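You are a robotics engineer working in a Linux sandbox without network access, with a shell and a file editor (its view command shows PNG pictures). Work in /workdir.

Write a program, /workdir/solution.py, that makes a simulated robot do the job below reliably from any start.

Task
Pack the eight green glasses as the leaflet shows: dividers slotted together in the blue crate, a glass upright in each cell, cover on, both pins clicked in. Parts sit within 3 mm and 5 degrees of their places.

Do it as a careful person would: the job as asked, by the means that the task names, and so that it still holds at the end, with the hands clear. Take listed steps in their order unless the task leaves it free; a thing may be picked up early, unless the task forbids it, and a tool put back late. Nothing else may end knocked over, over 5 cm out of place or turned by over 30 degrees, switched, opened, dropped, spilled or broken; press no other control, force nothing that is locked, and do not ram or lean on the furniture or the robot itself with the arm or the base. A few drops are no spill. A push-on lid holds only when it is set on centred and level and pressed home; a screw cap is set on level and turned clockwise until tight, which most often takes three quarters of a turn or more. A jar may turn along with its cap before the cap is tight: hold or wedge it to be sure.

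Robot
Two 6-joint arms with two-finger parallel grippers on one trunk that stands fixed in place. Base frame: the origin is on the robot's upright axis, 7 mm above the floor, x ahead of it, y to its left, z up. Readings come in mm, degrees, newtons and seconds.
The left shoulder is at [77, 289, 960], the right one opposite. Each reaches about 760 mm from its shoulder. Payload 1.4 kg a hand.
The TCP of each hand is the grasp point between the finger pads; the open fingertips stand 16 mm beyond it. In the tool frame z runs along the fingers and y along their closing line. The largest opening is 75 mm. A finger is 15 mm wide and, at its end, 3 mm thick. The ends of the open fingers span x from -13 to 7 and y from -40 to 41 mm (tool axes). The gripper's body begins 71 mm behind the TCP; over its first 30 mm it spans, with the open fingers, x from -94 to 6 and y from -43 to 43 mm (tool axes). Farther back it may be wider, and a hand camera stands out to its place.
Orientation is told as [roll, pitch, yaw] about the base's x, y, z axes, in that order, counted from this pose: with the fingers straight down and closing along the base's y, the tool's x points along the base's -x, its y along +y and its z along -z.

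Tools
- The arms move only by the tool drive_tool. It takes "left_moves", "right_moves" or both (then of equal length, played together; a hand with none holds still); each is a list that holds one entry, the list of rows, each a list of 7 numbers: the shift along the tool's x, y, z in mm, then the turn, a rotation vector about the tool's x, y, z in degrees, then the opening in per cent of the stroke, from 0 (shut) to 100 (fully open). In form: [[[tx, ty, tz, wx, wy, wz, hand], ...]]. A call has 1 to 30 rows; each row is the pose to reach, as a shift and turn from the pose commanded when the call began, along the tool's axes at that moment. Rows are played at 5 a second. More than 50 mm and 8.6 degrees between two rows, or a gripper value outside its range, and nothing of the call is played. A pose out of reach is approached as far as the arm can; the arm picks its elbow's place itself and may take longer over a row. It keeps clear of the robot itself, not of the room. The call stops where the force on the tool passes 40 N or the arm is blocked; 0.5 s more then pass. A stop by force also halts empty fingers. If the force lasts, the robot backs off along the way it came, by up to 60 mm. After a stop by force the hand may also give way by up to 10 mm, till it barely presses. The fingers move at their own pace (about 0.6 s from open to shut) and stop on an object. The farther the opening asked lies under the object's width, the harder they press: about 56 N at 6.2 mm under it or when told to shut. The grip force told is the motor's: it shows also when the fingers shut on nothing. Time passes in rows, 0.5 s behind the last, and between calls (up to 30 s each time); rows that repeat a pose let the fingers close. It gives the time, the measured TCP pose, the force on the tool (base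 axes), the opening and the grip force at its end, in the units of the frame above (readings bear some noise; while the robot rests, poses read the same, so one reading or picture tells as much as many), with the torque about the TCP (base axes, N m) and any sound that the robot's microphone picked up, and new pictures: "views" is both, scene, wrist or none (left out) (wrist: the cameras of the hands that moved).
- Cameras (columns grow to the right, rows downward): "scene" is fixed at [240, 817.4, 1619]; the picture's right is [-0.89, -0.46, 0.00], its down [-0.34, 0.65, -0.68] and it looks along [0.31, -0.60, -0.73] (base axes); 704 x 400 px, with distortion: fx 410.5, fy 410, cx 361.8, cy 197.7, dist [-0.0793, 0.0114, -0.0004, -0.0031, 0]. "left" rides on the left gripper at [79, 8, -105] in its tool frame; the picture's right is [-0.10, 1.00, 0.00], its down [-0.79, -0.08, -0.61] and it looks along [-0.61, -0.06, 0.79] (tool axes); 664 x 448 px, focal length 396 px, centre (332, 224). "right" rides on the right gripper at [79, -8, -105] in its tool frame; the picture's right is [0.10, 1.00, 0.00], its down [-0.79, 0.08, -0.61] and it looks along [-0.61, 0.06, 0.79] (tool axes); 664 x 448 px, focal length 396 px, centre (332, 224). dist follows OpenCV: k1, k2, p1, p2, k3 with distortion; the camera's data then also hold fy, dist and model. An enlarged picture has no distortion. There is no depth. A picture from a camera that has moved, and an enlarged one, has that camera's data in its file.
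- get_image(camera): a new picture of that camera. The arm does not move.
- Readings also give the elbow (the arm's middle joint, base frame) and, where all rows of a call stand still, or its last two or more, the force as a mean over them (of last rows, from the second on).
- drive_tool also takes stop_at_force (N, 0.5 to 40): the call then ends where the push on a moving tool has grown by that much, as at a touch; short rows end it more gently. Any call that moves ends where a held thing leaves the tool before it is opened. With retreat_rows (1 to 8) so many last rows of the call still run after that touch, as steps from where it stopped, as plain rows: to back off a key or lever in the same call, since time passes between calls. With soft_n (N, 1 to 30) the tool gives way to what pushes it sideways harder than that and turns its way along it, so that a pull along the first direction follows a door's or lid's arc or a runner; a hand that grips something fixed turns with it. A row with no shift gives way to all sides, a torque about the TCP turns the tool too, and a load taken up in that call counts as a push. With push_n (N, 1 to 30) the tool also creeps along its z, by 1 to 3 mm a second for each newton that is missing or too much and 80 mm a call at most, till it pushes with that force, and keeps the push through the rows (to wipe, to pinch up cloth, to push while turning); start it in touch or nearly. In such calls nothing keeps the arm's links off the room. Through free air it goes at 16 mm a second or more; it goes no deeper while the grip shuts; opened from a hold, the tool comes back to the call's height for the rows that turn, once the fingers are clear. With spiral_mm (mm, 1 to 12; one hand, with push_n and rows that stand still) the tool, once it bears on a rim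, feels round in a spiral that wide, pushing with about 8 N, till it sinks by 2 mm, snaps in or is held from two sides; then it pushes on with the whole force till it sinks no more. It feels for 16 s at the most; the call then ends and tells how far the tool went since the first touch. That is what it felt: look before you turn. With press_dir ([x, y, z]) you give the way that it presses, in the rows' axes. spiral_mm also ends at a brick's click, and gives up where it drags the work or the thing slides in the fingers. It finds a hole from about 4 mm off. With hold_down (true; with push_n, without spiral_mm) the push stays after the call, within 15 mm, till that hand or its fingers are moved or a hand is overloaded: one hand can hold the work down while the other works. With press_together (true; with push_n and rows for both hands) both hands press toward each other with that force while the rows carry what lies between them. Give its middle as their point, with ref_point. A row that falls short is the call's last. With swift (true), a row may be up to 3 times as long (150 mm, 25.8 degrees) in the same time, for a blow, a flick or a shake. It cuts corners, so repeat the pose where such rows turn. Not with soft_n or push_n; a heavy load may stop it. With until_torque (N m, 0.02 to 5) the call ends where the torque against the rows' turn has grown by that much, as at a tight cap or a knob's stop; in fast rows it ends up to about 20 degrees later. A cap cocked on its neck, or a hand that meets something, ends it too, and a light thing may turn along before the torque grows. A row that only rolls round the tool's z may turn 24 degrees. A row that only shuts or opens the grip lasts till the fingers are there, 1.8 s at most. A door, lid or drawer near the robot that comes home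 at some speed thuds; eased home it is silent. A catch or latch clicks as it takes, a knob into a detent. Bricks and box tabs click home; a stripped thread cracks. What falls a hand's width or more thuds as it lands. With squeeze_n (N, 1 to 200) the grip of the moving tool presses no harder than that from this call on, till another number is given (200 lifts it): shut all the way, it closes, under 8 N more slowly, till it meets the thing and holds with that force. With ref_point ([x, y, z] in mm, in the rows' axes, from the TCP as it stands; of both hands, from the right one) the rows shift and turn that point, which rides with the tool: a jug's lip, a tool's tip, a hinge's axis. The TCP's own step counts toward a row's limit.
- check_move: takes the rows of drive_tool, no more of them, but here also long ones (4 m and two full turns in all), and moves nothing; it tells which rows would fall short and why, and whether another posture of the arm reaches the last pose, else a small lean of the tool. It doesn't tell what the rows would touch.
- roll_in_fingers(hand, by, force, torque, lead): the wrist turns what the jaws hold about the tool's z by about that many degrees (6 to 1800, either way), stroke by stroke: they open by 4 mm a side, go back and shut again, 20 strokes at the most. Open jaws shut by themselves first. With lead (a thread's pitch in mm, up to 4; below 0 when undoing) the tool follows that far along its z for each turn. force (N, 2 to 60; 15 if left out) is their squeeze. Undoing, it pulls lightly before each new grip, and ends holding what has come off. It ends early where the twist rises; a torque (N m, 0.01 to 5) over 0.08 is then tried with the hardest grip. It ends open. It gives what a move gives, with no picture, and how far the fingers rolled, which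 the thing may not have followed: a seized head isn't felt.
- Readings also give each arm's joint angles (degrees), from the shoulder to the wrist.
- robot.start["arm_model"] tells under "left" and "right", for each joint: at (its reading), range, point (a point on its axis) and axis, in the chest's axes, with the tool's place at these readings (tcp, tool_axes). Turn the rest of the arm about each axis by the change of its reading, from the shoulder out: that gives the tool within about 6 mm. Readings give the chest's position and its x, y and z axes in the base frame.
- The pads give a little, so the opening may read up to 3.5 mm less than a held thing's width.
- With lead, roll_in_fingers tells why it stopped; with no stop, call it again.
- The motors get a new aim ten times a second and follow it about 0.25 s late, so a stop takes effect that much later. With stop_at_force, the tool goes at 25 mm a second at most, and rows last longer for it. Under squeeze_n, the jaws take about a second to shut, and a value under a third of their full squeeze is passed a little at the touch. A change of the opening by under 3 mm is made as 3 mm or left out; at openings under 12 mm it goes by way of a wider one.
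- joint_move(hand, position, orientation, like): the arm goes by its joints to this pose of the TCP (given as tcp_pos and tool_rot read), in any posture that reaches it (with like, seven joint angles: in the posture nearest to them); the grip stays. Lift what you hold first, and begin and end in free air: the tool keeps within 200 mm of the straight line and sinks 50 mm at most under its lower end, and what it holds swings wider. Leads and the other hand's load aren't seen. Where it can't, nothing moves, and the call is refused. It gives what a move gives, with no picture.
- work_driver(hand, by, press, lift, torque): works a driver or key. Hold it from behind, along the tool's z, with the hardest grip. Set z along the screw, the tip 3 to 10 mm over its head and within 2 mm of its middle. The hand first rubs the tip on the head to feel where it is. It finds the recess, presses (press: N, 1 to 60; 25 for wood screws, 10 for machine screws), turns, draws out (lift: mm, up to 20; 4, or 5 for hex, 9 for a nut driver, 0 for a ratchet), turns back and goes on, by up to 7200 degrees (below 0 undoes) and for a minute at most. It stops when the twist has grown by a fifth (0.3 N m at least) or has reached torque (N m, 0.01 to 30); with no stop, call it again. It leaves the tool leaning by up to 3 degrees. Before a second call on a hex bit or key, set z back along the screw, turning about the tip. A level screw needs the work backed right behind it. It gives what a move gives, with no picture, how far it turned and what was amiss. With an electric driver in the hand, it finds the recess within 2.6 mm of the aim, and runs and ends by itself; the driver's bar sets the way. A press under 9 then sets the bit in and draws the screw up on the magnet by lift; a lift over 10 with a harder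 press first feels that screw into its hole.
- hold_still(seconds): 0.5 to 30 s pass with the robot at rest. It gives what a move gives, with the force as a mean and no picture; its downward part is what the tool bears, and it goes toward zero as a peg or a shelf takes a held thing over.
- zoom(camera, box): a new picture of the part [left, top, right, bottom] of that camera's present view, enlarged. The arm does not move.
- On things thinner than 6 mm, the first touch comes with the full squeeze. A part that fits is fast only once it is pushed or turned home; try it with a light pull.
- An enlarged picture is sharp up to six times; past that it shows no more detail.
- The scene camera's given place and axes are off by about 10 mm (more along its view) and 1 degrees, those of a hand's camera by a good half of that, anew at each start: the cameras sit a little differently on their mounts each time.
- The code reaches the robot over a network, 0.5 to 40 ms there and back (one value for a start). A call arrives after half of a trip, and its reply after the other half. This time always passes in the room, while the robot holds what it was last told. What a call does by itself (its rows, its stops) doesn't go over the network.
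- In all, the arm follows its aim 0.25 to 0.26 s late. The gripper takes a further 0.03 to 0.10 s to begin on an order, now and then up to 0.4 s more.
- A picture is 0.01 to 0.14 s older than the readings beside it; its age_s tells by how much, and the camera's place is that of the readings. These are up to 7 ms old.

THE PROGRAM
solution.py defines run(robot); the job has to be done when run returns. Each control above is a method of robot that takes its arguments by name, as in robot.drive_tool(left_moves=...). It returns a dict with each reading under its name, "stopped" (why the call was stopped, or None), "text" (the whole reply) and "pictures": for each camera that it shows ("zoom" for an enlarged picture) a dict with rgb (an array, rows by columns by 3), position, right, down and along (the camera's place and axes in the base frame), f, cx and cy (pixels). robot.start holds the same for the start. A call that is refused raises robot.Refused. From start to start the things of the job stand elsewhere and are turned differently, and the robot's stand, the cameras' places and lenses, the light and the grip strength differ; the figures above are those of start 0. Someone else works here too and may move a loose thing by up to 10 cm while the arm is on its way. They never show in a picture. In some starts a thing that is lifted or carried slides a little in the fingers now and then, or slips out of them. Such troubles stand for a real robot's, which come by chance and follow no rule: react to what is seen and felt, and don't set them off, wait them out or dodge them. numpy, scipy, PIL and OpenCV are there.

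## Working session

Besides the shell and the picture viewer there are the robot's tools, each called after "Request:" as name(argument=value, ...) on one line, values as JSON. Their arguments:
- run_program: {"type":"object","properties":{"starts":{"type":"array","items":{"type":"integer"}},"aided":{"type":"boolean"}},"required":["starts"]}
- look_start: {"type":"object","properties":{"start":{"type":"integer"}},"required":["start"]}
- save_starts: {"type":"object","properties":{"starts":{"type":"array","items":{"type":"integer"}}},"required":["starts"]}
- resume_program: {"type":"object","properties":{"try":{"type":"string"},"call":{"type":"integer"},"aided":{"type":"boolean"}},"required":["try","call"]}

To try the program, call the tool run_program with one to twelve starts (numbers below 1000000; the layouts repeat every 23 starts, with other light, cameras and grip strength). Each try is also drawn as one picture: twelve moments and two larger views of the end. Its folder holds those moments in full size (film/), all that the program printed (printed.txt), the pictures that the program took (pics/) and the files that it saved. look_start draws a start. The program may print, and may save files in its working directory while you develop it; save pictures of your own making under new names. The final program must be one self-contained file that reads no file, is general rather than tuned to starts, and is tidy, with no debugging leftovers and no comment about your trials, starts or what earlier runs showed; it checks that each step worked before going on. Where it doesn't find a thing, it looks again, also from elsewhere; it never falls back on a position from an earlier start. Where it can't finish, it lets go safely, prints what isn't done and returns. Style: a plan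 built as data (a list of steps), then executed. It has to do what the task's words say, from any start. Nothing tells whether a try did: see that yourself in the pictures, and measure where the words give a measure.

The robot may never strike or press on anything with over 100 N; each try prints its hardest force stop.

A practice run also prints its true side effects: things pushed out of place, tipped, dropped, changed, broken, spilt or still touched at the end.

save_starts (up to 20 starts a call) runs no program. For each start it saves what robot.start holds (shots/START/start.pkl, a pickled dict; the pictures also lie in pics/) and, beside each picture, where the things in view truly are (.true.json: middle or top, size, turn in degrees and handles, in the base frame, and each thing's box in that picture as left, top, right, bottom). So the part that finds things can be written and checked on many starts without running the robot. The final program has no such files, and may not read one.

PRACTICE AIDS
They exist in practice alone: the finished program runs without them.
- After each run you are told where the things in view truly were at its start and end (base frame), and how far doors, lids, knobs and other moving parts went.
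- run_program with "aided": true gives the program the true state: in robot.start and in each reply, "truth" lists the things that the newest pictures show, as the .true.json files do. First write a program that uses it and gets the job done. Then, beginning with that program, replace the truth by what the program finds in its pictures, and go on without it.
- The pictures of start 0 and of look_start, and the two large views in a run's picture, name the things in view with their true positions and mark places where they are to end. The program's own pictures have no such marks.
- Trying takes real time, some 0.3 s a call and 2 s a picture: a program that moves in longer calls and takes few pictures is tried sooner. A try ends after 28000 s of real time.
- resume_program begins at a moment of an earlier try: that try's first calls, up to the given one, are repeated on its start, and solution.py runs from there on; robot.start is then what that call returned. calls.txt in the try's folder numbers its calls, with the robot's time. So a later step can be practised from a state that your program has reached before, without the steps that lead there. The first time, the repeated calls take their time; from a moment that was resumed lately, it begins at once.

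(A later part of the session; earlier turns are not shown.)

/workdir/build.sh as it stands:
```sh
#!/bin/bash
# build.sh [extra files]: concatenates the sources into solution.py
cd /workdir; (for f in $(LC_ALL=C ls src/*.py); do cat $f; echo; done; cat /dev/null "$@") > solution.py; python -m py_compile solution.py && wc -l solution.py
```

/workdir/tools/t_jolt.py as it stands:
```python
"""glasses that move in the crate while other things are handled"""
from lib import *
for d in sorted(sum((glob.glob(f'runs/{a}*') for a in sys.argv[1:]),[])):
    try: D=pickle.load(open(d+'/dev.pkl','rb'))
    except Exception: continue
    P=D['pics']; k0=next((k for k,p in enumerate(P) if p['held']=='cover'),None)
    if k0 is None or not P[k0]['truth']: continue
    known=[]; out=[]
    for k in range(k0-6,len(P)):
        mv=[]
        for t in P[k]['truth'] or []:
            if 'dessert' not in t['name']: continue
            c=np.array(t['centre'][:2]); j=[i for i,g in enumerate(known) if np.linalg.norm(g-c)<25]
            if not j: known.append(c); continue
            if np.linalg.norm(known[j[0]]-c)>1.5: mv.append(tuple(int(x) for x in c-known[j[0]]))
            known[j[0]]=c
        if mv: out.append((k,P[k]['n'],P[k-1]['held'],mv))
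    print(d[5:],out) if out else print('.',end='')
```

Request:
run_program(starts=[228,229,230,231,232,235,241,245,246,247,249,250], aided=true)

```text
start 228: the program ran to its end; ended at 962 s after 717 calls; force stops 0; side effects: none; picture: runs/103_start228/film.png
truly, at the start (base frame, mm): blue glass crate middle [425.0, 104.0, 762.0], turned -124.0 degrees; long divider middle [420.0, 491.0, 767.0], turned 0.0 degrees; short divider middle [495.0, 534.0, 767.0], turned 0.0 degrees; short divider middle [345.0, 533.0, 767.0], turned 0.0 degrees; short divider middle [420.0, 575.0, 767.0], turned 0.0 degrees; green dessert glass middle [518.0, -131.0, 780.0], turned 1.0 degrees; green dessert glass middle [530.0, -220.0, 780.0], turned -92.0 degrees; green dessert glass middle [528.0, -300.0, 780.0], turned -92.0 degrees; green dessert glass middle [452.0, -138.0, 780.0], turned -92.0 degrees; green dessert glass middle [450.0, -218.0, 780.0], turned -92.0 degrees; green dessert glass middle [448.0, -298.0, 780.0], turned -92.0 degrees; green dessert glass middle [338.0, -142.0, 780.0], turned -151.0 degrees; green dessert glass middle [349.0, -228.0, 780.0], turned 90.0 degrees; clear crate cover middle [439.0, 376.0, 780.0], turned 1.0 degrees; red locking pin middle [388.0, -296.0, 769.0], turned -92.0 degrees; red locking pin middle [310.0, -310.0, 756.0], turned -125.0 degrees
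truly, at the end (base frame, mm): blue glass crate middle [425.0, 104.0, 762.0], turned -124.0 degrees; long divider middle [425.0, 104.0, 763.0], turned -124.0 degrees; short divider middle [461.0, 157.0, 763.0], turned -35.0 degrees; short divider middle [389.0, 51.0, 763.0], turned -35.0 degrees; short divider middle [425.0, 104.0, 763.0], turned -34.0 degrees; green dessert glass middle [468.0, 114.0, 776.0], turned -11.0 degrees; green dessert glass middle [419.0, 148.0, 776.0], turned -80.0 degrees; green dessert glass middle [382.0, 95.0, 776.0], turned -88.0 degrees; green dessert glass middle [504.0, 166.0, 776.0], turned -116.0 degrees; green dessert glass middle [432.0, 60.0, 776.0], turned -93.0 degrees; green dessert glass middle [396.0, 8.0, 776.0], turned -90.0 degrees; green dessert glass middle [455.0, 201.0, 776.0], turned -84.0 degrees; green dessert glass middle [346.0, 42.0, 776.0], turned 88.0 degrees; clear crate cover middle [425.0, 104.0, 808.0], turned -124.0 degrees; red locking pin middle [339.0, -22.0, 784.0], turned -40.0 degrees; red locking pin middle [511.0, 230.0, 784.0], turned 77.0 degrees

start 229: the program ran to its end; ended at 1153 s after 870 calls; force stops 0; side effects: none; picture: runs/103_start229/film.png
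truly, at the start (base frame, mm): blue glass crate middle [503.0, 66.0, 772.0], turned 85.0 degrees; long divider middle [461.0, 441.0, 777.0], turned 8.0 degrees; short divider middle [529.0, 493.0, 777.0], turned 8.0 degrees; short divider middle [381.0, 471.0, 777.0], turned 8.0 degrees; short divider middle [449.0, 524.0, 777.0], turned 8.0 degrees; green dessert glass middle [638.0, -170.0, 791.0], turned -159.0 degrees; green dessert glass middle [643.0, -240.0, 791.0], turned -83.0 degrees; green dessert glass middle [710.0, -336.0, 787.0], turned -119.0 degrees; green dessert glass middle [554.0, -170.0, 791.0], turned -83.0 degrees; green dessert glass middle [563.0, -250.0, 791.0], turned -83.0 degrees; green dessert glass middle [573.0, -338.0, 791.0], turned -159.0 degrees; green dessert glass middle [441.0, -178.0, 791.0], turned -173.0 degrees; green dessert glass middle [495.0, -235.0, 791.0], turned 179.0 degrees; clear crate cover middle [476.0, 346.0, 790.0], turned 8.0 degrees; red locking pin middle [361.0, -306.0, 759.0], turned -1.0 degrees; red locking pin middle [421.0, -231.0, 767.0], turned -167.0 degrees
truly, at the end (base frame, mm): blue glass crate middle [502.0, 67.0, 772.0], turned 85.0 degrees; long divider middle [502.0, 67.0, 773.0], turned -95.0 degrees; short divider middle [496.0, 3.0, 773.0], turned -5.0 degrees; short divider middle [508.0, 130.0, 773.0], turned -5.0 degrees; short divider middle [502.0, 67.0, 773.0], turned -5.0 degrees; green dessert glass middle [535.0, 96.0, 787.0], turned -138.0 degrees; green dessert glass middle [529.0, 33.0, 787.0], turned -55.0 degrees; green dessert glass middle [541.0, 159.0, 787.0], turned -87.0 degrees; green dessert glass middle [481.0, 164.0, 787.0], turned -67.0 degrees; green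 dessert glass middle [525.0, -31.0, 787.0], turned -56.0 degrees; green dessert glass middle [475.0, 101.0, 787.0], turned -109.0 degrees; green dessert glass middle [469.0, 37.0, 787.0], turned -155.0 degrees; green dessert glass middle [464.0, -26.0, 787.0], turned -156.0 degrees; clear crate cover middle [502.0, 67.0, 818.0], turned -95.0 degrees; red locking pin middle [515.0, 219.0, 795.0], turned 85.0 degrees; red locking pin middle [489.0, -85.0, 795.0], turned -57.0 degrees

start 230: the program ran to its end; ended at 1217 s after 933 calls; force stops 0; side effects: none; picture: runs/103_start230/film.png
truly, at the start (base frame, mm): blue glass crate middle [490.0, 68.0, 759.0], turned -131.0 degrees; long divider middle [476.0, 429.0, 764.0], turned 8.0 degrees; short divider middle [544.0, 481.0, 764.0], turned 8.0 degrees; short divider middle [396.0, 460.0, 764.0], turned 8.0 degrees; short divider middle [464.0, 512.0, 764.0], turned 8.0 degrees; green dessert glass middle [651.0, -152.0, 777.0], turned 30.0 degrees; green dessert glass middle [649.0, -260.0, 777.0], turned -79.0 degrees; green dessert glass middle [643.0, -326.0, 777.0], turned 13.0 degrees; green dessert glass middle [571.0, -164.0, 777.0], turned -126.0 degrees; green dessert glass middle [571.0, -296.0, 777.0], turned -165.0 degrees; green dessert glass middle [441.0, -192.0, 777.0], turned 98.0 degrees; green dessert glass middle [431.0, -327.0, 777.0], turned 120.0 degrees; green dessert glass middle [492.0, -291.0, 777.0], turned -79.0 degrees; clear crate cover middle [489.0, 334.0, 777.0], turned 8.0 degrees; red locking pin middle [497.0, -341.0, 754.0], turned 116.0 degrees; red locking pin middle [568.0, -346.0, 754.0], turned 95.0 degrees
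truly, at the end (base frame, mm): blue glass crate middle [407.0, 39.0, 759.0], turned 96.0 degrees; long divider middle [408.0, 39.0, 760.0], turned -85.0 degrees; short divider middle [414.0, -25.0, 760.0], turned 5.0 degrees; short divider middle [408.0, 39.0, 760.0], turned 5.0 degrees; short divider middle [401.0, 103.0, 760.0], turned 5.0 degrees; green dessert glass middle [435.0, 75.0, 773.0], turned 60.0 degrees; green dessert glass middle [441.0, 9.0, 773.0], turned -35.0 degrees; green dessert glass middle [370.0, 130.0, 773.0], turned 79.0 degrees; green dessert glass middle [374.0, 67.0, 773.0], turned -98.0 degrees; green dessert glass middle [447.0, -53.0, 773.0], turned -119.0 degrees; green dessert glass middle [427.0, 137.0, 773.0], turned -124.0 degrees; green dessert glass middle [386.0, -59.0, 773.0], turned 74.0 degrees; green dessert glass middle [380.0, 3.0, 773.0], turned -38.0 degrees; clear crate cover middle [408.0, 38.0, 805.0], turned -85.0 degrees; red locking pin middle [393.0, 191.0, 781.0], turned 86.0 degrees; red locking pin middle [422.0, -113.0, 781.0], turned -93.0 degrees

start 231: the program ran to its end; ended at 1057 s after 800 calls; force stops 0; side effects: none; picture: runs/103_start231/film.png
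truly, at the start (base frame, mm): blue glass crate middle [477.0, -85.0, 767.0], turned 0.0 degrees; long divider middle [543.0, 263.0, 772.0], turned -7.0 degrees; short divider middle [622.0, 296.0, 772.0], turned -7.0 degrees; short divider middle [473.0, 313.0, 772.0], turned -7.0 degrees; short divider middle [553.0, 346.0, 772.0], turned -7.0 degrees; green dessert glass middle [560.0, -362.0, 785.0], turned -97.0 degrees; green dessert glass middle [584.0, -269.0, 777.0], turned 145.0 degrees; green dessert glass middle [536.0, -539.0, 785.0], turned 131.0 degrees; green dessert glass middle [461.0, -257.0, 777.0], turned 115.0 degrees; green dessert glass middle [482.0, -379.0, 785.0], turned -119.0 degrees; green dessert glass middle [451.0, -517.0, 785.0], turned -2.0 degrees; green dessert glass middle [401.0, -343.0, 785.0], turned -97.0 degrees; green dessert glass middle [392.0, -423.0, 785.0], turned -97.0 degrees; clear crate cover middle [517.0, 118.0, 784.0], turned 5.0 degrees; red locking pin middle [316.0, -344.0, 755.0], turned 169.0 degrees; red locking pin middle [276.0, -366.0, 753.0], turned 137.0 degrees
truly, at the end (base frame, mm): blue glass crate middle [419.0, -141.0, 767.0], turned 49.0 degrees; long divider middle [419.0, -141.0, 768.0], turned 49.0 degrees; short divider middle [461.0, -93.0, 768.0], turned -41.0 degrees; green dessert glass middle [463.0, -138.0, 781.0], turned -93.0 degrees; green dessert glass middle [504.0, -89.0, 781.0], turned 139.0 degrees; green dessert glass middle [461.0, -50.0, 781.0], turned 156.0 degrees; green dessert glass middle [377.0, -232.0, 781.0], turned 28.0 degrees; green dessert glass middle [333.0, -193.0, 781.0], turned -108.0 degrees; green dessert glass middle [418.0, -97.0, 781.0],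 turned 24.0 degrees; green dessert glass middle [420.0, -185.0, 781.0], turned -92.0 degrees; green dessert glass middle [375.0, -145.0, 781.0], turned 17.0 degrees; clear crate cover middle [419.0, -140.0, 812.0], turned 48.0 degrees; red locking pin middle [318.0, -255.0, 789.0], turned -104.0 degrees; red locking pin middle [520.0, -27.0, 789.0], turned -88.0 degrees; glass board middle [457.0, -430.0, 756.0], turned -97.0 degrees

start 232: the program ran to its end; ended at 1009 s after 734 calls; force stops 0; side effects: none; picture: runs/103_start232/film.png
truly, at the start (base frame, mm): blue glass crate middle [444.0, 17.0, 757.0], turned 1.0 degrees; long divider middle [444.0, 423.0, 762.0], turned 7.0 degrees; short divider middle [514.0, 473.0, 762.0], turned 7.0 degrees; short divider middle [365.0, 456.0, 762.0], turned 7.0 degrees; short divider middle [435.0, 507.0, 762.0], turned 7.0 degrees; green dessert glass middle [516.0, -111.0, 767.0], turned -133.0 degrees; green dessert glass middle [584.0, -268.0, 775.0], turned -84.0 degrees; green dessert glass middle [629.0, -361.0, 775.0], turned 2.0 degrees; green dessert glass middle [501.0, -216.0, 775.0], turned -134.0 degrees; green dessert glass middle [517.0, -316.0, 775.0], turned 140.0 degrees; green dessert glass middle [343.0, -309.0, 772.0], turned -1.0 degrees; green dessert glass middle [386.0, -186.0, 775.0], turned 122.0 degrees; green dessert glass middle [425.0, -285.0, 775.0], turned -84.0 degrees; clear crate cover middle [455.0, 328.0, 774.0], turned 7.0 degrees; red locking pin middle [521.0, -380.0, 751.0], turned 12.0 degrees; red locking pin middle [441.0, -391.0, 751.0], turned -132.0 degrees
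truly, at the end (base frame, mm): blue glass crate middle [373.0, 38.0, 757.0], turned -85.0 degrees; long divider middle [372.0, 38.0, 758.0], turned -85.0 degrees; short divider middle [366.0, 102.0, 758.0], turned 5.0 degrees; short divider middle [378.0, -26.0, 758.0], turned 5.0 degrees; short divider middle [373.0, 38.0, 758.0], turned 5.0 degrees; green dessert glass middle [334.0, 131.0, 771.0], turned -110.0 degrees; green dessert glass middle [398.0, 71.0, 771.0], turned -37.0 degrees; green dessert glass middle [394.0, 136.0, 771.0], turned 53.0 degrees; green dessert glass middle [339.0, 67.0, 771.0], turned -98.0 degrees; green dessert glass middle [406.0, 8.0, 771.0], turned -173.0 degrees; green dessert glass middle [352.0, -61.0, 771.0], turned -30.0 degrees; green dessert glass middle [411.0, -54.0, 771.0], turned 68.0 degrees; green dessert glass middle [346.0, 4.0, 771.0], turned -42.0 degrees; clear crate cover middle [373.0, 38.0, 802.0], turned -85.0 degrees; red locking pin middle [387.0, -114.0, 779.0], turned -79.0 degrees; red locking pin middle [358.0, 190.0, 779.0], turned 104.0 degrees

start 235: the program ran to its end; ended at 942 s after 699 calls; force stops 0; side effects: none; picture: runs/103_start235/film.png
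truly, at the start (base frame, mm): blue glass crate middle [432.0, -42.0, 763.0], turned -179.0 degrees; long divider middle [445.0, 365.0, 768.0], turned -4.0 degrees; short divider middle [523.0, 402.0, 768.0], turned -4.0 degrees; short divider middle [373.0, 411.0, 768.0], turned -4.0 degrees; short divider middle [450.0, 448.0, 768.0], turned -4.0 degrees; green dessert glass middle [511.0, -257.0, 781.0], turned -92.0 degrees; green dessert glass middle [523.0, -323.0, 781.0], turned -93.0 degrees; green dessert glass middle [530.0, -423.0, 781.0], turned -69.0 degrees; green dessert glass middle [521.0, -182.0, 773.0], turned -33.0 degrees; green dessert glass middle [380.0, -335.0, 781.0], turned -144.0 degrees; green dessert glass middle [426.0, -414.0, 781.0], turned -92.0 degrees; green dessert glass middle [329.0, -223.0, 781.0], turned 68.0 degrees; green dessert glass middle [264.0, -332.0, 778.0], turned 174.0 degrees; clear crate cover middle [439.0, 269.0, 781.0], turned -4.0 degrees; red locking pin middle [366.0, -412.0, 770.0], turned -92.0 degrees; red locking pin middle [306.0, -410.0, 770.0], turned -92.0 degrees
truly, at the end (base frame, mm): blue glass crate middle [377.0, -7.0, 763.0], turned -66.0 degrees; long divider middle [376.0, -7.0, 764.0], turned -66.0 degrees; short divider middle [376.0, -7.0, 764.0], turned 24.0 degrees; short divider middle [351.0, 52.0, 764.0], turned 24.0 degrees; short divider middle [402.0, -66.0, 764.0], turned 24.0 degrees; green dessert glass middle [336.0, 11.0, 777.0], turned -33.0 degrees; green dessert glass middle [364.0, 92.0, 777.0], turned -32.0 degrees; green dessert glass middle [416.0, -25.0, 777.0], turned 5.0 degrees; green dessert glass middle [390.0, 33.0, 777.0], turned 14.0 degrees; green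 dessert glass middle [443.0, -82.0, 777.0], turned -158.0 degrees; green dessert glass middle [310.0, 69.0, 777.0], turned -14.0 degrees; green dessert glass middle [362.0, -48.0, 777.0], turned 118.0 degrees; green dessert glass middle [389.0, -108.0, 777.0], turned 111.0 degrees; clear crate cover middle [377.0, -7.0, 809.0], turned -66.0 degrees; red locking pin middle [314.0, 133.0, 786.0], turned 23.0 degrees; red locking pin middle [438.0, -146.0, 785.0], turned -108.0 degrees

start 241: the program ran to its end; ended at 1089 s after 771 calls; force stops 0; side effects: none; picture: runs/103_start241/film.png
truly, at the start (base frame, mm): blue glass crate middle [513.0, 107.0, 769.0], turned 171.0 degrees; long divider middle [441.0, 444.0, 774.0], turned 16.0 degrees; short divider middle [501.0, 505.0, 774.0], turned 16.0 degrees; short divider middle [357.0, 463.0, 774.0], turned 16.0 degrees; short divider middle [417.0, 525.0, 774.0], turned 16.0 degrees; green dessert glass middle [597.0, -61.0, 779.0], turned -62.0 degrees; green dessert glass middle [683.0, -254.0, 787.0], turned -80.0 degrees; green dessert glass middle [727.0, -116.0, 784.0], turned -147.0 degrees; green dessert glass middle [594.0, -143.0, 787.0], turned -78.0 degrees; green dessert glass middle [611.0, -221.0, 787.0], turned -78.0 degrees; green dessert glass middle [457.0, -275.0, 785.0], turned 90.0 degrees; green dessert glass middle [456.0, -165.0, 787.0], turned 14.0 degrees; green dessert glass middle [533.0, -238.0, 787.0], turned -78.0 degrees; clear crate cover middle [468.0, 352.0, 787.0], turned 16.0 degrees; red locking pin middle [514.0, -143.0, 764.0], turned -23.0 degrees; red locking pin middle [469.0, -363.0, 756.0], turned -146.0 degrees
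truly, at the end (base frame, mm): blue glass crate middle [427.0, 60.0, 769.0], turned 101.0 degrees; long divider middle [427.0, 60.0, 770.0], turned -79.0 degrees; short divider middle [415.0, 123.0, 770.0], turned 11.0 degrees; short divider middle [439.0, -3.0, 770.0], turned 11.0 degrees; short divider middle [427.0, 60.0, 770.0], turned 11.0 degrees; green dessert glass middle [462.0, 33.0, 783.0], turned -33.0 degrees; green dessert glass middle [450.0, 97.0, 783.0], turned -61.0 degrees; green dessert glass middle [437.0, 159.0, 783.0], turned -132.0 degrees; green dessert glass middle [390.0, 85.0, 783.0], turned -43.0 degrees; green dessert glass middle [378.0, 147.0, 783.0], turned -40.0 degrees; green dessert glass middle [415.0, -40.0, 783.0], turned 49.0 degrees; green dessert glass middle [404.0, 23.0, 783.0], turned 44.0 degrees; green dessert glass middle [474.0, -29.0, 783.0], turned -37.0 degrees; clear crate cover middle [426.0, 60.0, 815.0], turned -79.0 degrees; red locking pin middle [456.0, -90.0, 791.0], turned -87.0 degrees; red locking pin middle [397.0, 210.0, 791.0], turned -179.0 degrees

start 245: the program ran to its end; ended at 1222 s after 873 calls; force stops 0; side effects: none; picture: runs/103_start245/film.png
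truly, at the start (base frame, mm): blue glass crate middle [538.0, -241.0, 753.0], turned 144.0 degrees; long divider middle [614.0, 148.0, 758.0], turned -13.0 degrees; short divider middle [696.0, 172.0, 758.0], turned -13.0 degrees; short divider middle [550.0, 206.0, 758.0], turned -13.0 degrees; short divider middle [633.0, 230.0, 758.0], turned -13.0 degrees; green dessert glass middle [586.0, -461.0, 771.0], turned -103.0 degrees; green dessert glass middle [568.0, -539.0, 771.0], turned -103.0 degrees; green dessert glass middle [409.0, -368.0, 769.0], turned -98.0 degrees; green dessert glass middle [515.0, -431.0, 771.0], turned -157.0 degrees; green dessert glass middle [490.0, -520.0, 771.0], turned -103.0 degrees; green dessert glass middle [472.0, -598.0, 771.0], turned -103.0 degrees; green dessert glass middle [316.0, -545.0, 768.0], turned -78.0 degrees; green dessert glass middle [412.0, -502.0, 771.0], turned -103.0 degrees; clear crate cover middle [592.0, 54.0, 770.0], turned -13.0 degrees; red locking pin middle [560.0, -598.0, 748.0], turned -12.0 degrees; red locking pin middle [310.0, -481.0, 740.0], turned 16.0 degrees
truly, at the end (base frame, mm): blue glass crate middle [442.0, -163.0, 753.0], turned -101.0 degrees; long divider middle [442.0, -163.0, 754.0], turned -101.0 degrees; short divider middle [454.0, -101.0, 754.0], turned -11.0 degrees; green dessert glass middle [478.0, -138.0, 767.0], turned -54.0 degrees; green dessert glass middle [491.0, -76.0, 767.0], turned -48.0 degrees; green dessert glass middle [432.0, -64.0, 767.0], turned -134.0 degrees; green dessert glass middle [419.0, -126.0, 767.0], turned -112.0 degrees; green dessert glass middle [452.0, -263.0, 767.0], turned -127.0 degrees; green dessert glass middle [465.0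, -202.0, 767.0], turned -39.0 degrees; green dessert glass middle [394.0, -252.0, 767.0], turned -115.0 degrees; green dessert glass middle [406.0, -189.0, 767.0], turned -44.0 degrees; clear crate cover middle [442.0, -163.0, 798.0], turned -101.0 degrees; red locking pin middle [412.0, -313.0, 775.0], turned 92.0 degrees; red locking pin middle [472.0, -14.0, 775.0], turned 90.0 degrees; glass board middle [475.0, -517.0, 742.0], turned -103.0 degrees

start 246: the program ran to its end; ended at 1207 s after 848 calls; force stops 0; side effects: none; picture: runs/103_start246/film.png
truly, at the start (base frame, mm): blue glass crate middle [422.0, 201.0, 766.0], turned -33.0 degrees; long divider middle [365.0, 566.0, 771.0], turned 17.0 degrees; short divider middle [424.0, 629.0, 771.0], turned 17.0 degrees; short divider middle [280.0, 584.0, 771.0], turned 17.0 degrees; short divider middle [339.0, 647.0, 771.0], turned 17.0 degrees; green dessert glass middle [595.0, -14.0, 784.0], turned -82.0 degrees; green dessert glass middle [606.0, -94.0, 784.0], turned -82.0 degrees; green dessert glass middle [638.0, -161.0, 784.0], turned -95.0 degrees; green dessert glass middle [516.0, -26.0, 784.0], turned -82.0 degrees; green dessert glass middle [527.0, -105.0, 784.0], turned -82.0 degrees; green dessert glass middle [375.0, -65.0, 784.0], turned 0.0 degrees; green dessert glass middle [437.0, -37.0, 784.0], turned -82.0 degrees; green dessert glass middle [402.0, -169.0, 784.0], turned 7.0 degrees; clear crate cover middle [393.0, 475.0, 784.0], turned 17.0 degrees; red locking pin middle [479.0, -193.0, 773.0], turned -82.0 degrees; divider board middle [374.0, 538.0, 753.0], turned -73.0 degrees
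truly, at the end (base frame, mm): blue glass crate middle [343.0, 175.0, 766.0], turned -73.0 degrees; long divider middle [343.0, 175.0, 767.0], turned -72.0 degrees; short divider middle [363.0, 114.0, 767.0], turned 17.0 degrees; short divider middle [324.0, 236.0, 767.0], turned 17.0 degrees; short divider middle [343.0, 175.0, 767.0], turned 18.0 degrees; green dessert glass middle [382.0, 154.0, 780.0], turned -55.0 degrees; green dessert glass middle [305.0, 196.0, 780.0], turned -45.0 degrees; green dessert glass middle [286.0, 258.0, 780.0], turned -44.0 degrees; green dessert glass middle [400.0, 92.0, 780.0], turned -58.0 degrees; green dessert glass middle [323.0, 135.0, 780.0], turned -46.0 degrees; green dessert glass middle [343.0, 275.0, 780.0], turned 38.0 degrees; green dessert glass middle [361.0, 214.0, 780.0], turned -59.0 degrees; green dessert glass middle [342.0, 74.0, 780.0], turned 51.0 degrees; clear crate cover middle [343.0, 175.0, 812.0], turned -72.0 degrees; red locking pin middle [389.0, 29.0, 788.0], turned 14.0 degrees; red locking pin middle [297.0, 320.0, 788.0], turned 72.0 degrees

start 247: the program ran to its end; ended at 1052 s after 760 calls; force stops 0; side effects: none; picture: runs/103_start247/film.png
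truly, at the start (base frame, mm): blue glass crate middle [482.0, -47.0, 766.0], turned 129.0 degrees; long divider middle [493.0, 349.0, 771.0], turned 0.0 degrees; short divider middle [569.0, 390.0, 771.0], turned 0.0 degrees; short divider middle [419.0, 392.0, 771.0], turned 0.0 degrees; short divider middle [494.0, 433.0, 771.0], turned 0.0 degrees; green dessert glass middle [620.0, -283.0, 784.0], turned -72.0 degrees; green dessert glass middle [626.0, -352.0, 784.0], turned -83.0 degrees; green dessert glass middle [652.0, -429.0, 784.0], turned -116.0 degrees; green dessert glass middle [537.0, -282.0, 784.0], turned -83.0 degrees; green dessert glass middle [547.0, -361.0, 784.0], turned -83.0 degrees; green dessert glass middle [556.0, -441.0, 784.0], turned -83.0 degrees; green dessert glass middle [419.0, -301.0, 784.0], turned 89.0 degrees; green dessert glass middle [467.0, -370.0, 784.0], turned -83.0 degrees; clear crate cover middle [493.0, 253.0, 783.0], turned 0.0 degrees; red locking pin middle [402.0, -416.0, 761.0], turned 169.0 degrees; divider board middle [493.0, 319.0, 753.0], turned -90.0 degrees
truly, at the end (base frame, mm): blue glass crate middle [425.0, -40.0, 766.0], turned 89.0 degrees; long divider middle [425.0, -40.0, 767.0], turned -91.0 degrees; short divider middle [425.0, -105.0, 767.0], turned -1.0 degrees; short divider middle [426.0, -40.0, 767.0], turned -1.0 degrees; short divider middle [426.0, 24.0, 767.0], turned -1.0 degrees; green dessert glass middle [456.0, -8.0, 780.0], turned -35.0 degrees; green dessert glass middle [397.0, 56.0, 780.0], turned -33.0 degrees; green dessert glass middle [456.0, 56.0, 780.0], turned -67.0 degrees; green dessert glass middle [455.0, -137.0, 780.0], turned -50.0 degrees; green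 dessert glass middle [395.0, -8.0, 780.0], turned -38.0 degrees; green dessert glass middle [455.0, -73.0, 780.0], turned -33.0 degrees; green dessert glass middle [395.0, -135.0, 780.0], turned 47.0 degrees; green dessert glass middle [395.0, -72.0, 780.0], turned -39.0 degrees; clear crate cover middle [425.0, -41.0, 811.0], turned -91.0 degrees; red locking pin middle [424.0, -193.0, 789.0], turned -100.0 degrees; red locking pin middle [426.0, 113.0, 789.0], turned 98.0 degrees

start 249: the program ran to its end; ended at 968 s after 710 calls; force stops 0; side effects: none; picture: runs/103_start249/film.png
truly, at the start (base frame, mm): blue glass crate middle [427.0, 33.0, 769.0], turned -177.0 degrees; long divider middle [444.0, 381.0, 774.0], turned 6.0 degrees; short divider middle [514.0, 431.0, 774.0], turned 6.0 degrees; short divider middle [365.0, 415.0, 774.0], turned 6.0 degrees; short divider middle [435.0, 465.0, 774.0], turned 6.0 degrees; green dessert glass middle [575.0, -231.0, 787.0], turned -167.0 degrees; green dessert glass middle [557.0, -156.0, 779.0], turned 12.0 degrees; green dessert glass middle [575.0, -399.0, 787.0], turned 107.0 degrees; green dessert glass middle [478.0, -223.0, 787.0], turned 128.0 degrees; green dessert glass middle [478.0, -316.0, 787.0], turned -87.0 degrees; green dessert glass middle [482.0, -396.0, 787.0], turned -87.0 degrees; green dessert glass middle [332.0, -185.0, 783.0], turned 61.0 degrees; green dessert glass middle [360.0, -312.0, 787.0], turned -81.0 degrees; clear crate cover middle [454.0, 286.0, 786.0], turned 6.0 degrees; red locking pin middle [331.0, -258.0, 763.0], turned -132.0 degrees; red locking pin middle [264.0, -402.0, 755.0], turned -164.0 degrees
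truly, at the end (base frame, mm): blue glass crate middle [419.0, 22.0, 769.0], turned 95.0 degrees; long divider middle [418.0, 22.0, 770.0], turned -85.0 degrees; short divider middle [424.0, -42.0, 770.0], turned 5.0 degrees; short divider middle [419.0, 22.0, 770.0], turned 6.0 degrees; short divider middle [413.0, 85.0, 770.0], turned 6.0 degrees; green dessert glass middle [380.0, 115.0, 783.0], turned -130.0 degrees; green dessert glass middle [447.0, 57.0, 783.0], turned 43.0 degrees; green dessert glass middle [450.0, -7.0, 783.0], turned 159.0 degrees; green dessert glass middle [458.0, -71.0, 783.0], turned 167.0 degrees; green dessert glass middle [386.0, 51.0, 783.0], turned -35.0 degrees; green dessert glass middle [392.0, -13.0, 783.0], turned -30.0 degrees; green dessert glass middle [440.0, 120.0, 783.0], turned 25.0 degrees; green dessert glass middle [398.0, -76.0, 783.0], turned -115.0 degrees; clear crate cover middle [418.0, 21.0, 814.0], turned -84.0 degrees; red locking pin middle [404.0, 174.0, 791.0], turned 158.0 degrees; red locking pin middle [433.0, -131.0, 791.0], turned -55.0 degrees

start 250: the program ran to its end; ended at 1158 s after 859 calls; force stops 0; side effects: none; picture: runs/103_start250/film.png
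truly, at the start (base frame, mm): blue glass crate middle [528.0, 39.0, 769.0], turned 166.0 degrees; long divider middle [511.0, 403.0, 774.0], turned 5.0 degrees; short divider middle [583.0, 450.0, 774.0], turned 5.0 degrees; short divider middle [433.0, 438.0, 774.0], turned 5.0 degrees; short divider middle [505.0, 486.0, 774.0], turned 5.0 degrees; green dessert glass middle [657.0, -174.0, 787.0], turned -33.0 degrees; green dessert glass middle [654.0, -271.0, 787.0], turned -83.0 degrees; green dessert glass middle [664.0, -350.0, 787.0], turned -83.0 degrees; green dessert glass middle [574.0, -201.0, 787.0], turned -142.0 degrees; green dessert glass middle [575.0, -280.0, 787.0], turned -83.0 degrees; green dessert glass middle [570.0, -385.0, 787.0], turned -99.0 degrees; green dessert glass middle [445.0, -187.0, 787.0], turned -123.0 degrees; green dessert glass middle [495.0, -290.0, 787.0], turned -83.0 degrees; clear crate cover middle [483.0, 269.0, 786.0], turned -170.0 degrees; red locking pin middle [433.0, -273.0, 763.0], turned -102.0 degrees; red locking pin middle [465.0, -374.0, 776.0], turned -83.0 degrees
truly, at the end (base frame, mm): blue glass crate middle [491.0, 7.0, 769.0], turned 108.0 degrees; long divider middle [491.0, 7.0, 770.0], turned -72.0 degrees; short divider middle [511.0, -54.0, 770.0], turned 18.0 degrees; short divider middle [472.0, 68.0, 770.0], turned 18.0 degrees; short divider middle [491.0, 7.0, 770.0], turned 18.0 degrees; green dessert glass middle [528.0, -16.0, 783.0], turned -23.0 degrees; green dessert glass middle [489.0, 106.0, 783.0], turned -28.0 degrees; green dessert glass middle [510.0, 46.0, 783.0], turned -33.0 degrees; green dessert glass middle [453.0, 28.0, 783.0], turned -99.0 degrees; green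 dessert glass middle [433.0, 88.0, 783.0], turned -31.0 degrees; green dessert glass middle [547.0, -76.0, 783.0], turned -41.0 degrees; green dessert glass middle [472.0, -33.0, 783.0], turned -84.0 degrees; green dessert glass middle [492.0, -94.0, 783.0], turned -112.0 degrees; clear crate cover middle [491.0, 7.0, 814.0], turned 108.0 degrees; red locking pin middle [444.0, 152.0, 791.0], turned 88.0 degrees; red locking pin middle [538.0, -138.0, 791.0], turned -164.0 degrees
```

```bash
cd /workdir; python3 tools/fin.py 103; python3 tools/t_jolt.py 103; echo; python3 tools/s.py 103 | sed 's/stopped in row [0-9]* (\(left\|right\) hand): the held thing left th[^>]*/SLIP/g; s/<c[0-9p]* the \(left\|right\) arm was stopped: SLIP>//g' | cut -c1-520
```

```text
103_start228 lo 0.0/0/0 | sh 0.2/0/0 | gl 1.3/0/0 | co 0.0/0/0 | pi 0.9/0/0 0.9/0/0
103_start229 lo 0.0/0/0 | sh 0.9/0/0 | gl 1.5/0/0 | co 0.0/0/0 | pi 0.3/1/1 0.3/0/1
103_start230 lo 1.0/0/0 | sh 1.0/0/0 | gl 3.2/0/0 | co 1.4/0/0 | pi 1.0/0/0 2.0/0/0
103_start231 lo 0.0/0/0 | sh 0.3/0/0 | gl 2.0/0/0 | co 1.0/0/0 | pi 1.4/0/1 1.4/0/1
103_start232 lo 1.0/0/0 | sh 1.4/0/0 | gl 2.6/0/0 | co 0.0/0/0 | pi 0.7/0/0 1.7/0/1
103_start235 lo 1.0/0/0 | sh 1.2/0/0 | gl 2.0/0/0 | co 0.0/0/0 | pi 1.3/1/1 1.0/0/0
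103_start241 lo 0.0/0/0 | sh 0.3/0/0 | gl 2.0/0/0 | co 1.0/0/0 | pi 0.4/0/0 1.0/0/1
103_start245 lo 0.0/0/0 | sh 1.0/0/0 | gl 2.0/0/0 | co 0.0/0/0 | pi 1.0/0/0 1.1/0/0
103_start246 lo 0.0/0/0 | sh 1.3/0/0 | gl 1.4/0/0 | co 0.0/0/0 | pi 1.5/0/0 1.6/0/0
103_start247 lo 0.0/0/0 | sh 1.5/0/0 | gl 1.8/0/0 | co 1.0/0/0 | pi 1.8/0/1 1.8/0/3
103_start249 lo 1.0/0/0 | sh 0.9/0/0 | gl 1.7/0/0 | co 1.4/0/0 | pi 1.7/0/1 1.4/0/2
103_start250 lo 0.0/0/0 | sh 0.8/0/0 | gl 2.4/0/0 | co 0.0/0/0 | pi 0.1/0/0 0.1/0/2
............
228:  Llo5.@ Lsh5. Lsh5~F.. Lsh10.@ Rgl10. Rgl10. Rgl20. Rgl20. Lgl20. Rgl30. Rgl35. Lgl35.@ Lco5.@ Rpi30!. push!!*! Rpi2> Lpi37!. push!!*!@ [962s p205 cpu 49] 
229:  Llo5.@ Lsh5. Lsh5. Lsh10.@ Rgl15. Rgl25. Rgl25. Lgl20. Rgl20. Rgl35. Rgl35. Rgl40. Rgl49> Lgl15.@ Lco15.@ Rpi2> Lpi32!. push!!!!!!! push!!!!*! Rpi2> Rpi32!. push!!*!@ [1153s p241 cpu 53] 
230: @ Lcr0>@ Llo5.@ Lsh5. Lsh5. Lsh10.@ Rgl5. Rgl15 <c291p94 SLIP>  Rgl15. Rgl20. Rgl20. Rgl30. Lgl5. Rgl30. Rgl35. Rgl16> Rgl30.@ Lco5..@ Rpi18> Rpi32!. push!!!*! Rpi38> Lpi32!. push!!!*!@ [1217s p250 cpu 75] 
231: @ Rcr0>@ Llo25~F.~F.G.@@ Rcr0>@ Lsh20. Lsh20. Lsh25.@ Rgl5. Rgl0. Rgl0. Rgl15. Rgl10. Rgl15. Rgl20. Rgl20.@ Rco40.@ Rpi7!. push!!!*! Rpi3> Lpi32!. push!!!*!@ [1057s p228 cpu 54] 
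232: @ Lcr0>@ Llo5.@ Lsh5. Lsh5. Lsh5.@ Rgl0. Rgl10. Rgl10. Rgl10. Rgl13. Rgl15. Rgl21. Rgl26.@ Lco5.@ Rpi32!. push!!*! Rpi13> Lpi20> Lpi32!. push!!!!*!@ [1009s p215 cpu 72] 
235: @ Rcr0>@ Llo5.@ Lsh5. Lsh5. Lsh5.@ Rgl10. Rgl10. Rgl10. Rgl20. Rgl15. Rgl15. Rgl20. Rgl12.@ Lco5.@ Rpi15!. push!!!!!*! Rpi15!. push!!!!*!@ [942s p208 cpu 61] 
241: @ Lcr0>@ Llo5 <c122p51 the hand does not get down to the long divider> Llo10.@ Lsh5. Lsh5. Lsh5.@ Rgl15. Rgl24. Rgl15. Rgl25. Rgl25. Rgl35. Rgl40. Rgl60> Rgl35.@ Lco5.@ Rpi32!. push!!*! Rpi2> Lpi32!. push!!*!@ [1089s p228 cpu 79] 
245: @ Rcr10>@ Llo35.@@ Rcr0>@ Lsh35.@ Rcr0>@ Lsh20. Lsh35.@ Rgl10. Rgl9. Rgl15. Rgl10. Rgl4. Rgl15. Rgl25. Rgl15. Rgl25.@ Lco45.@ Rpi32!. push!!!*! Rpi20> Lpi13> Lpi32!. push!!!!!!!!!! push!!*!@ [1222s p242 cpu 74] 
246: @ Lcr0>@ Llo5~F.~F.G.@ Lsh5. Lsh0. Lsh10~F.~F.G.@ Rgl15. Lgl15. Rgl15. Lgl21. Rgl20. Rgl30. Rgl35. Rgl35.@ Lco5.@ Rpi30!.!. push!!!!!!!!!! push!!*! Rpi2> Lpi33!. push!!!*!@ [1207s p237 cpu 70] 
247: @ Rcr0>@ Llo5.@ Lsh5. Lsh5. Lsh20~T.@ Rgl5. Rgl10. Rgl15. Rgl15. Rgl20. Rgl25. Rgl30. Rgl35.@ Lco15.@ Rpi2> Rpi32!. push!!!*! Rpi13> Lpi38!. push!!!!*!@ [1052s p225 cpu 62] 
249: @ Lcr0>@ Llo5.@ Lsh5. Lsh5. Lsh10.@ Rgl5. Rgl15. Rgl15. Rgl15. Rgl11. Rgl20. Rgl20. Rgl20.@ Lco10.@ Rpi2> Lpi31!. push!!!*! Rpi33!. push!!!!*!@ [968s p211 cpu 65] 
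250: @ Lcr20>@ Llo10~F.~F.G.@ Lsh5. Lsh10. Lsh35~F.~F.G.@ Rgl15. Rgl10. Rgl20. Rgl25. Rgl20. Rgl35. Rgl35. Lgl20. Rgl35.@ Lco20.@ Rpi15!.!.!. push!!*! Rpi2> Lpi32!. push!!*!@ [1158s p239 cpu 53] 
```

```bash
cd /workdir && ./build.sh && wc -l solution.py && python3 -m pyflakes solution.py 2>&1 | head; ls runs | tail -15; cat tools/judge.py
```

```text
2433 solution.py
2433 solution.py
python3.13: No module named pyflakes
102_start225
102_start226
102_start227
103_start228
103_start229
103_start230
103_start231
103_start232
103_start235
103_start241
103_start245
103_start246
103_start247
103_start249
103_start250
# stdin lines: start | crate x y z yaw | kind letter followed by x y z triples ...
import sys,numpy as np
SE={'L':[(0,0,1)],'S':[(x,0,1) for x in(-64,0,64)],'G':[(x,y,14.3) for x in(-96,-32,32,96) for y in(-30,30)],'C':[(0,0,45.5)],'P':[(-152.4,0,22.5),(152.4,0,22.5)]}
for l in sys.stdin:
    if not l.strip(): continue
    p=l.split('|'); c=np.array(p[1].split(),float); items=[(q.split()[0],np.array(q.split()[1:],float).reshape(-1,3)) for q in p[2:]]
    def miss(yaw):
        a=np.radians(yaw); R=np.array([[np.cos(a),np.sin(a),0],[-np.sin(a),np.cos(a),0],[0,0,1]]); out={}
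        for k,P in items:
            D=np.linalg.norm(((P-c[:3])@R.T)[:,None]-np.array(SE[k])[None],axis=2); assert len(set(D.argmin(1)))==len(P); out[k]=D.min(1)
        return out
    # the crate's turn is told in whole degrees: the pins fix the fraction
    yaw=min(c[3]+np.linspace(-.5,.5,21),key=lambda y:(miss(y).get('P',np.array([abs(y-c[3])]))**2).sum())
    print(p[0],' '.join('%s(%d) %.1f'%(k,len(v),v.max()) for k,v in miss(yaw).items()),' glasses',np.round(np.sort(miss(yaw)['G']),1))
```

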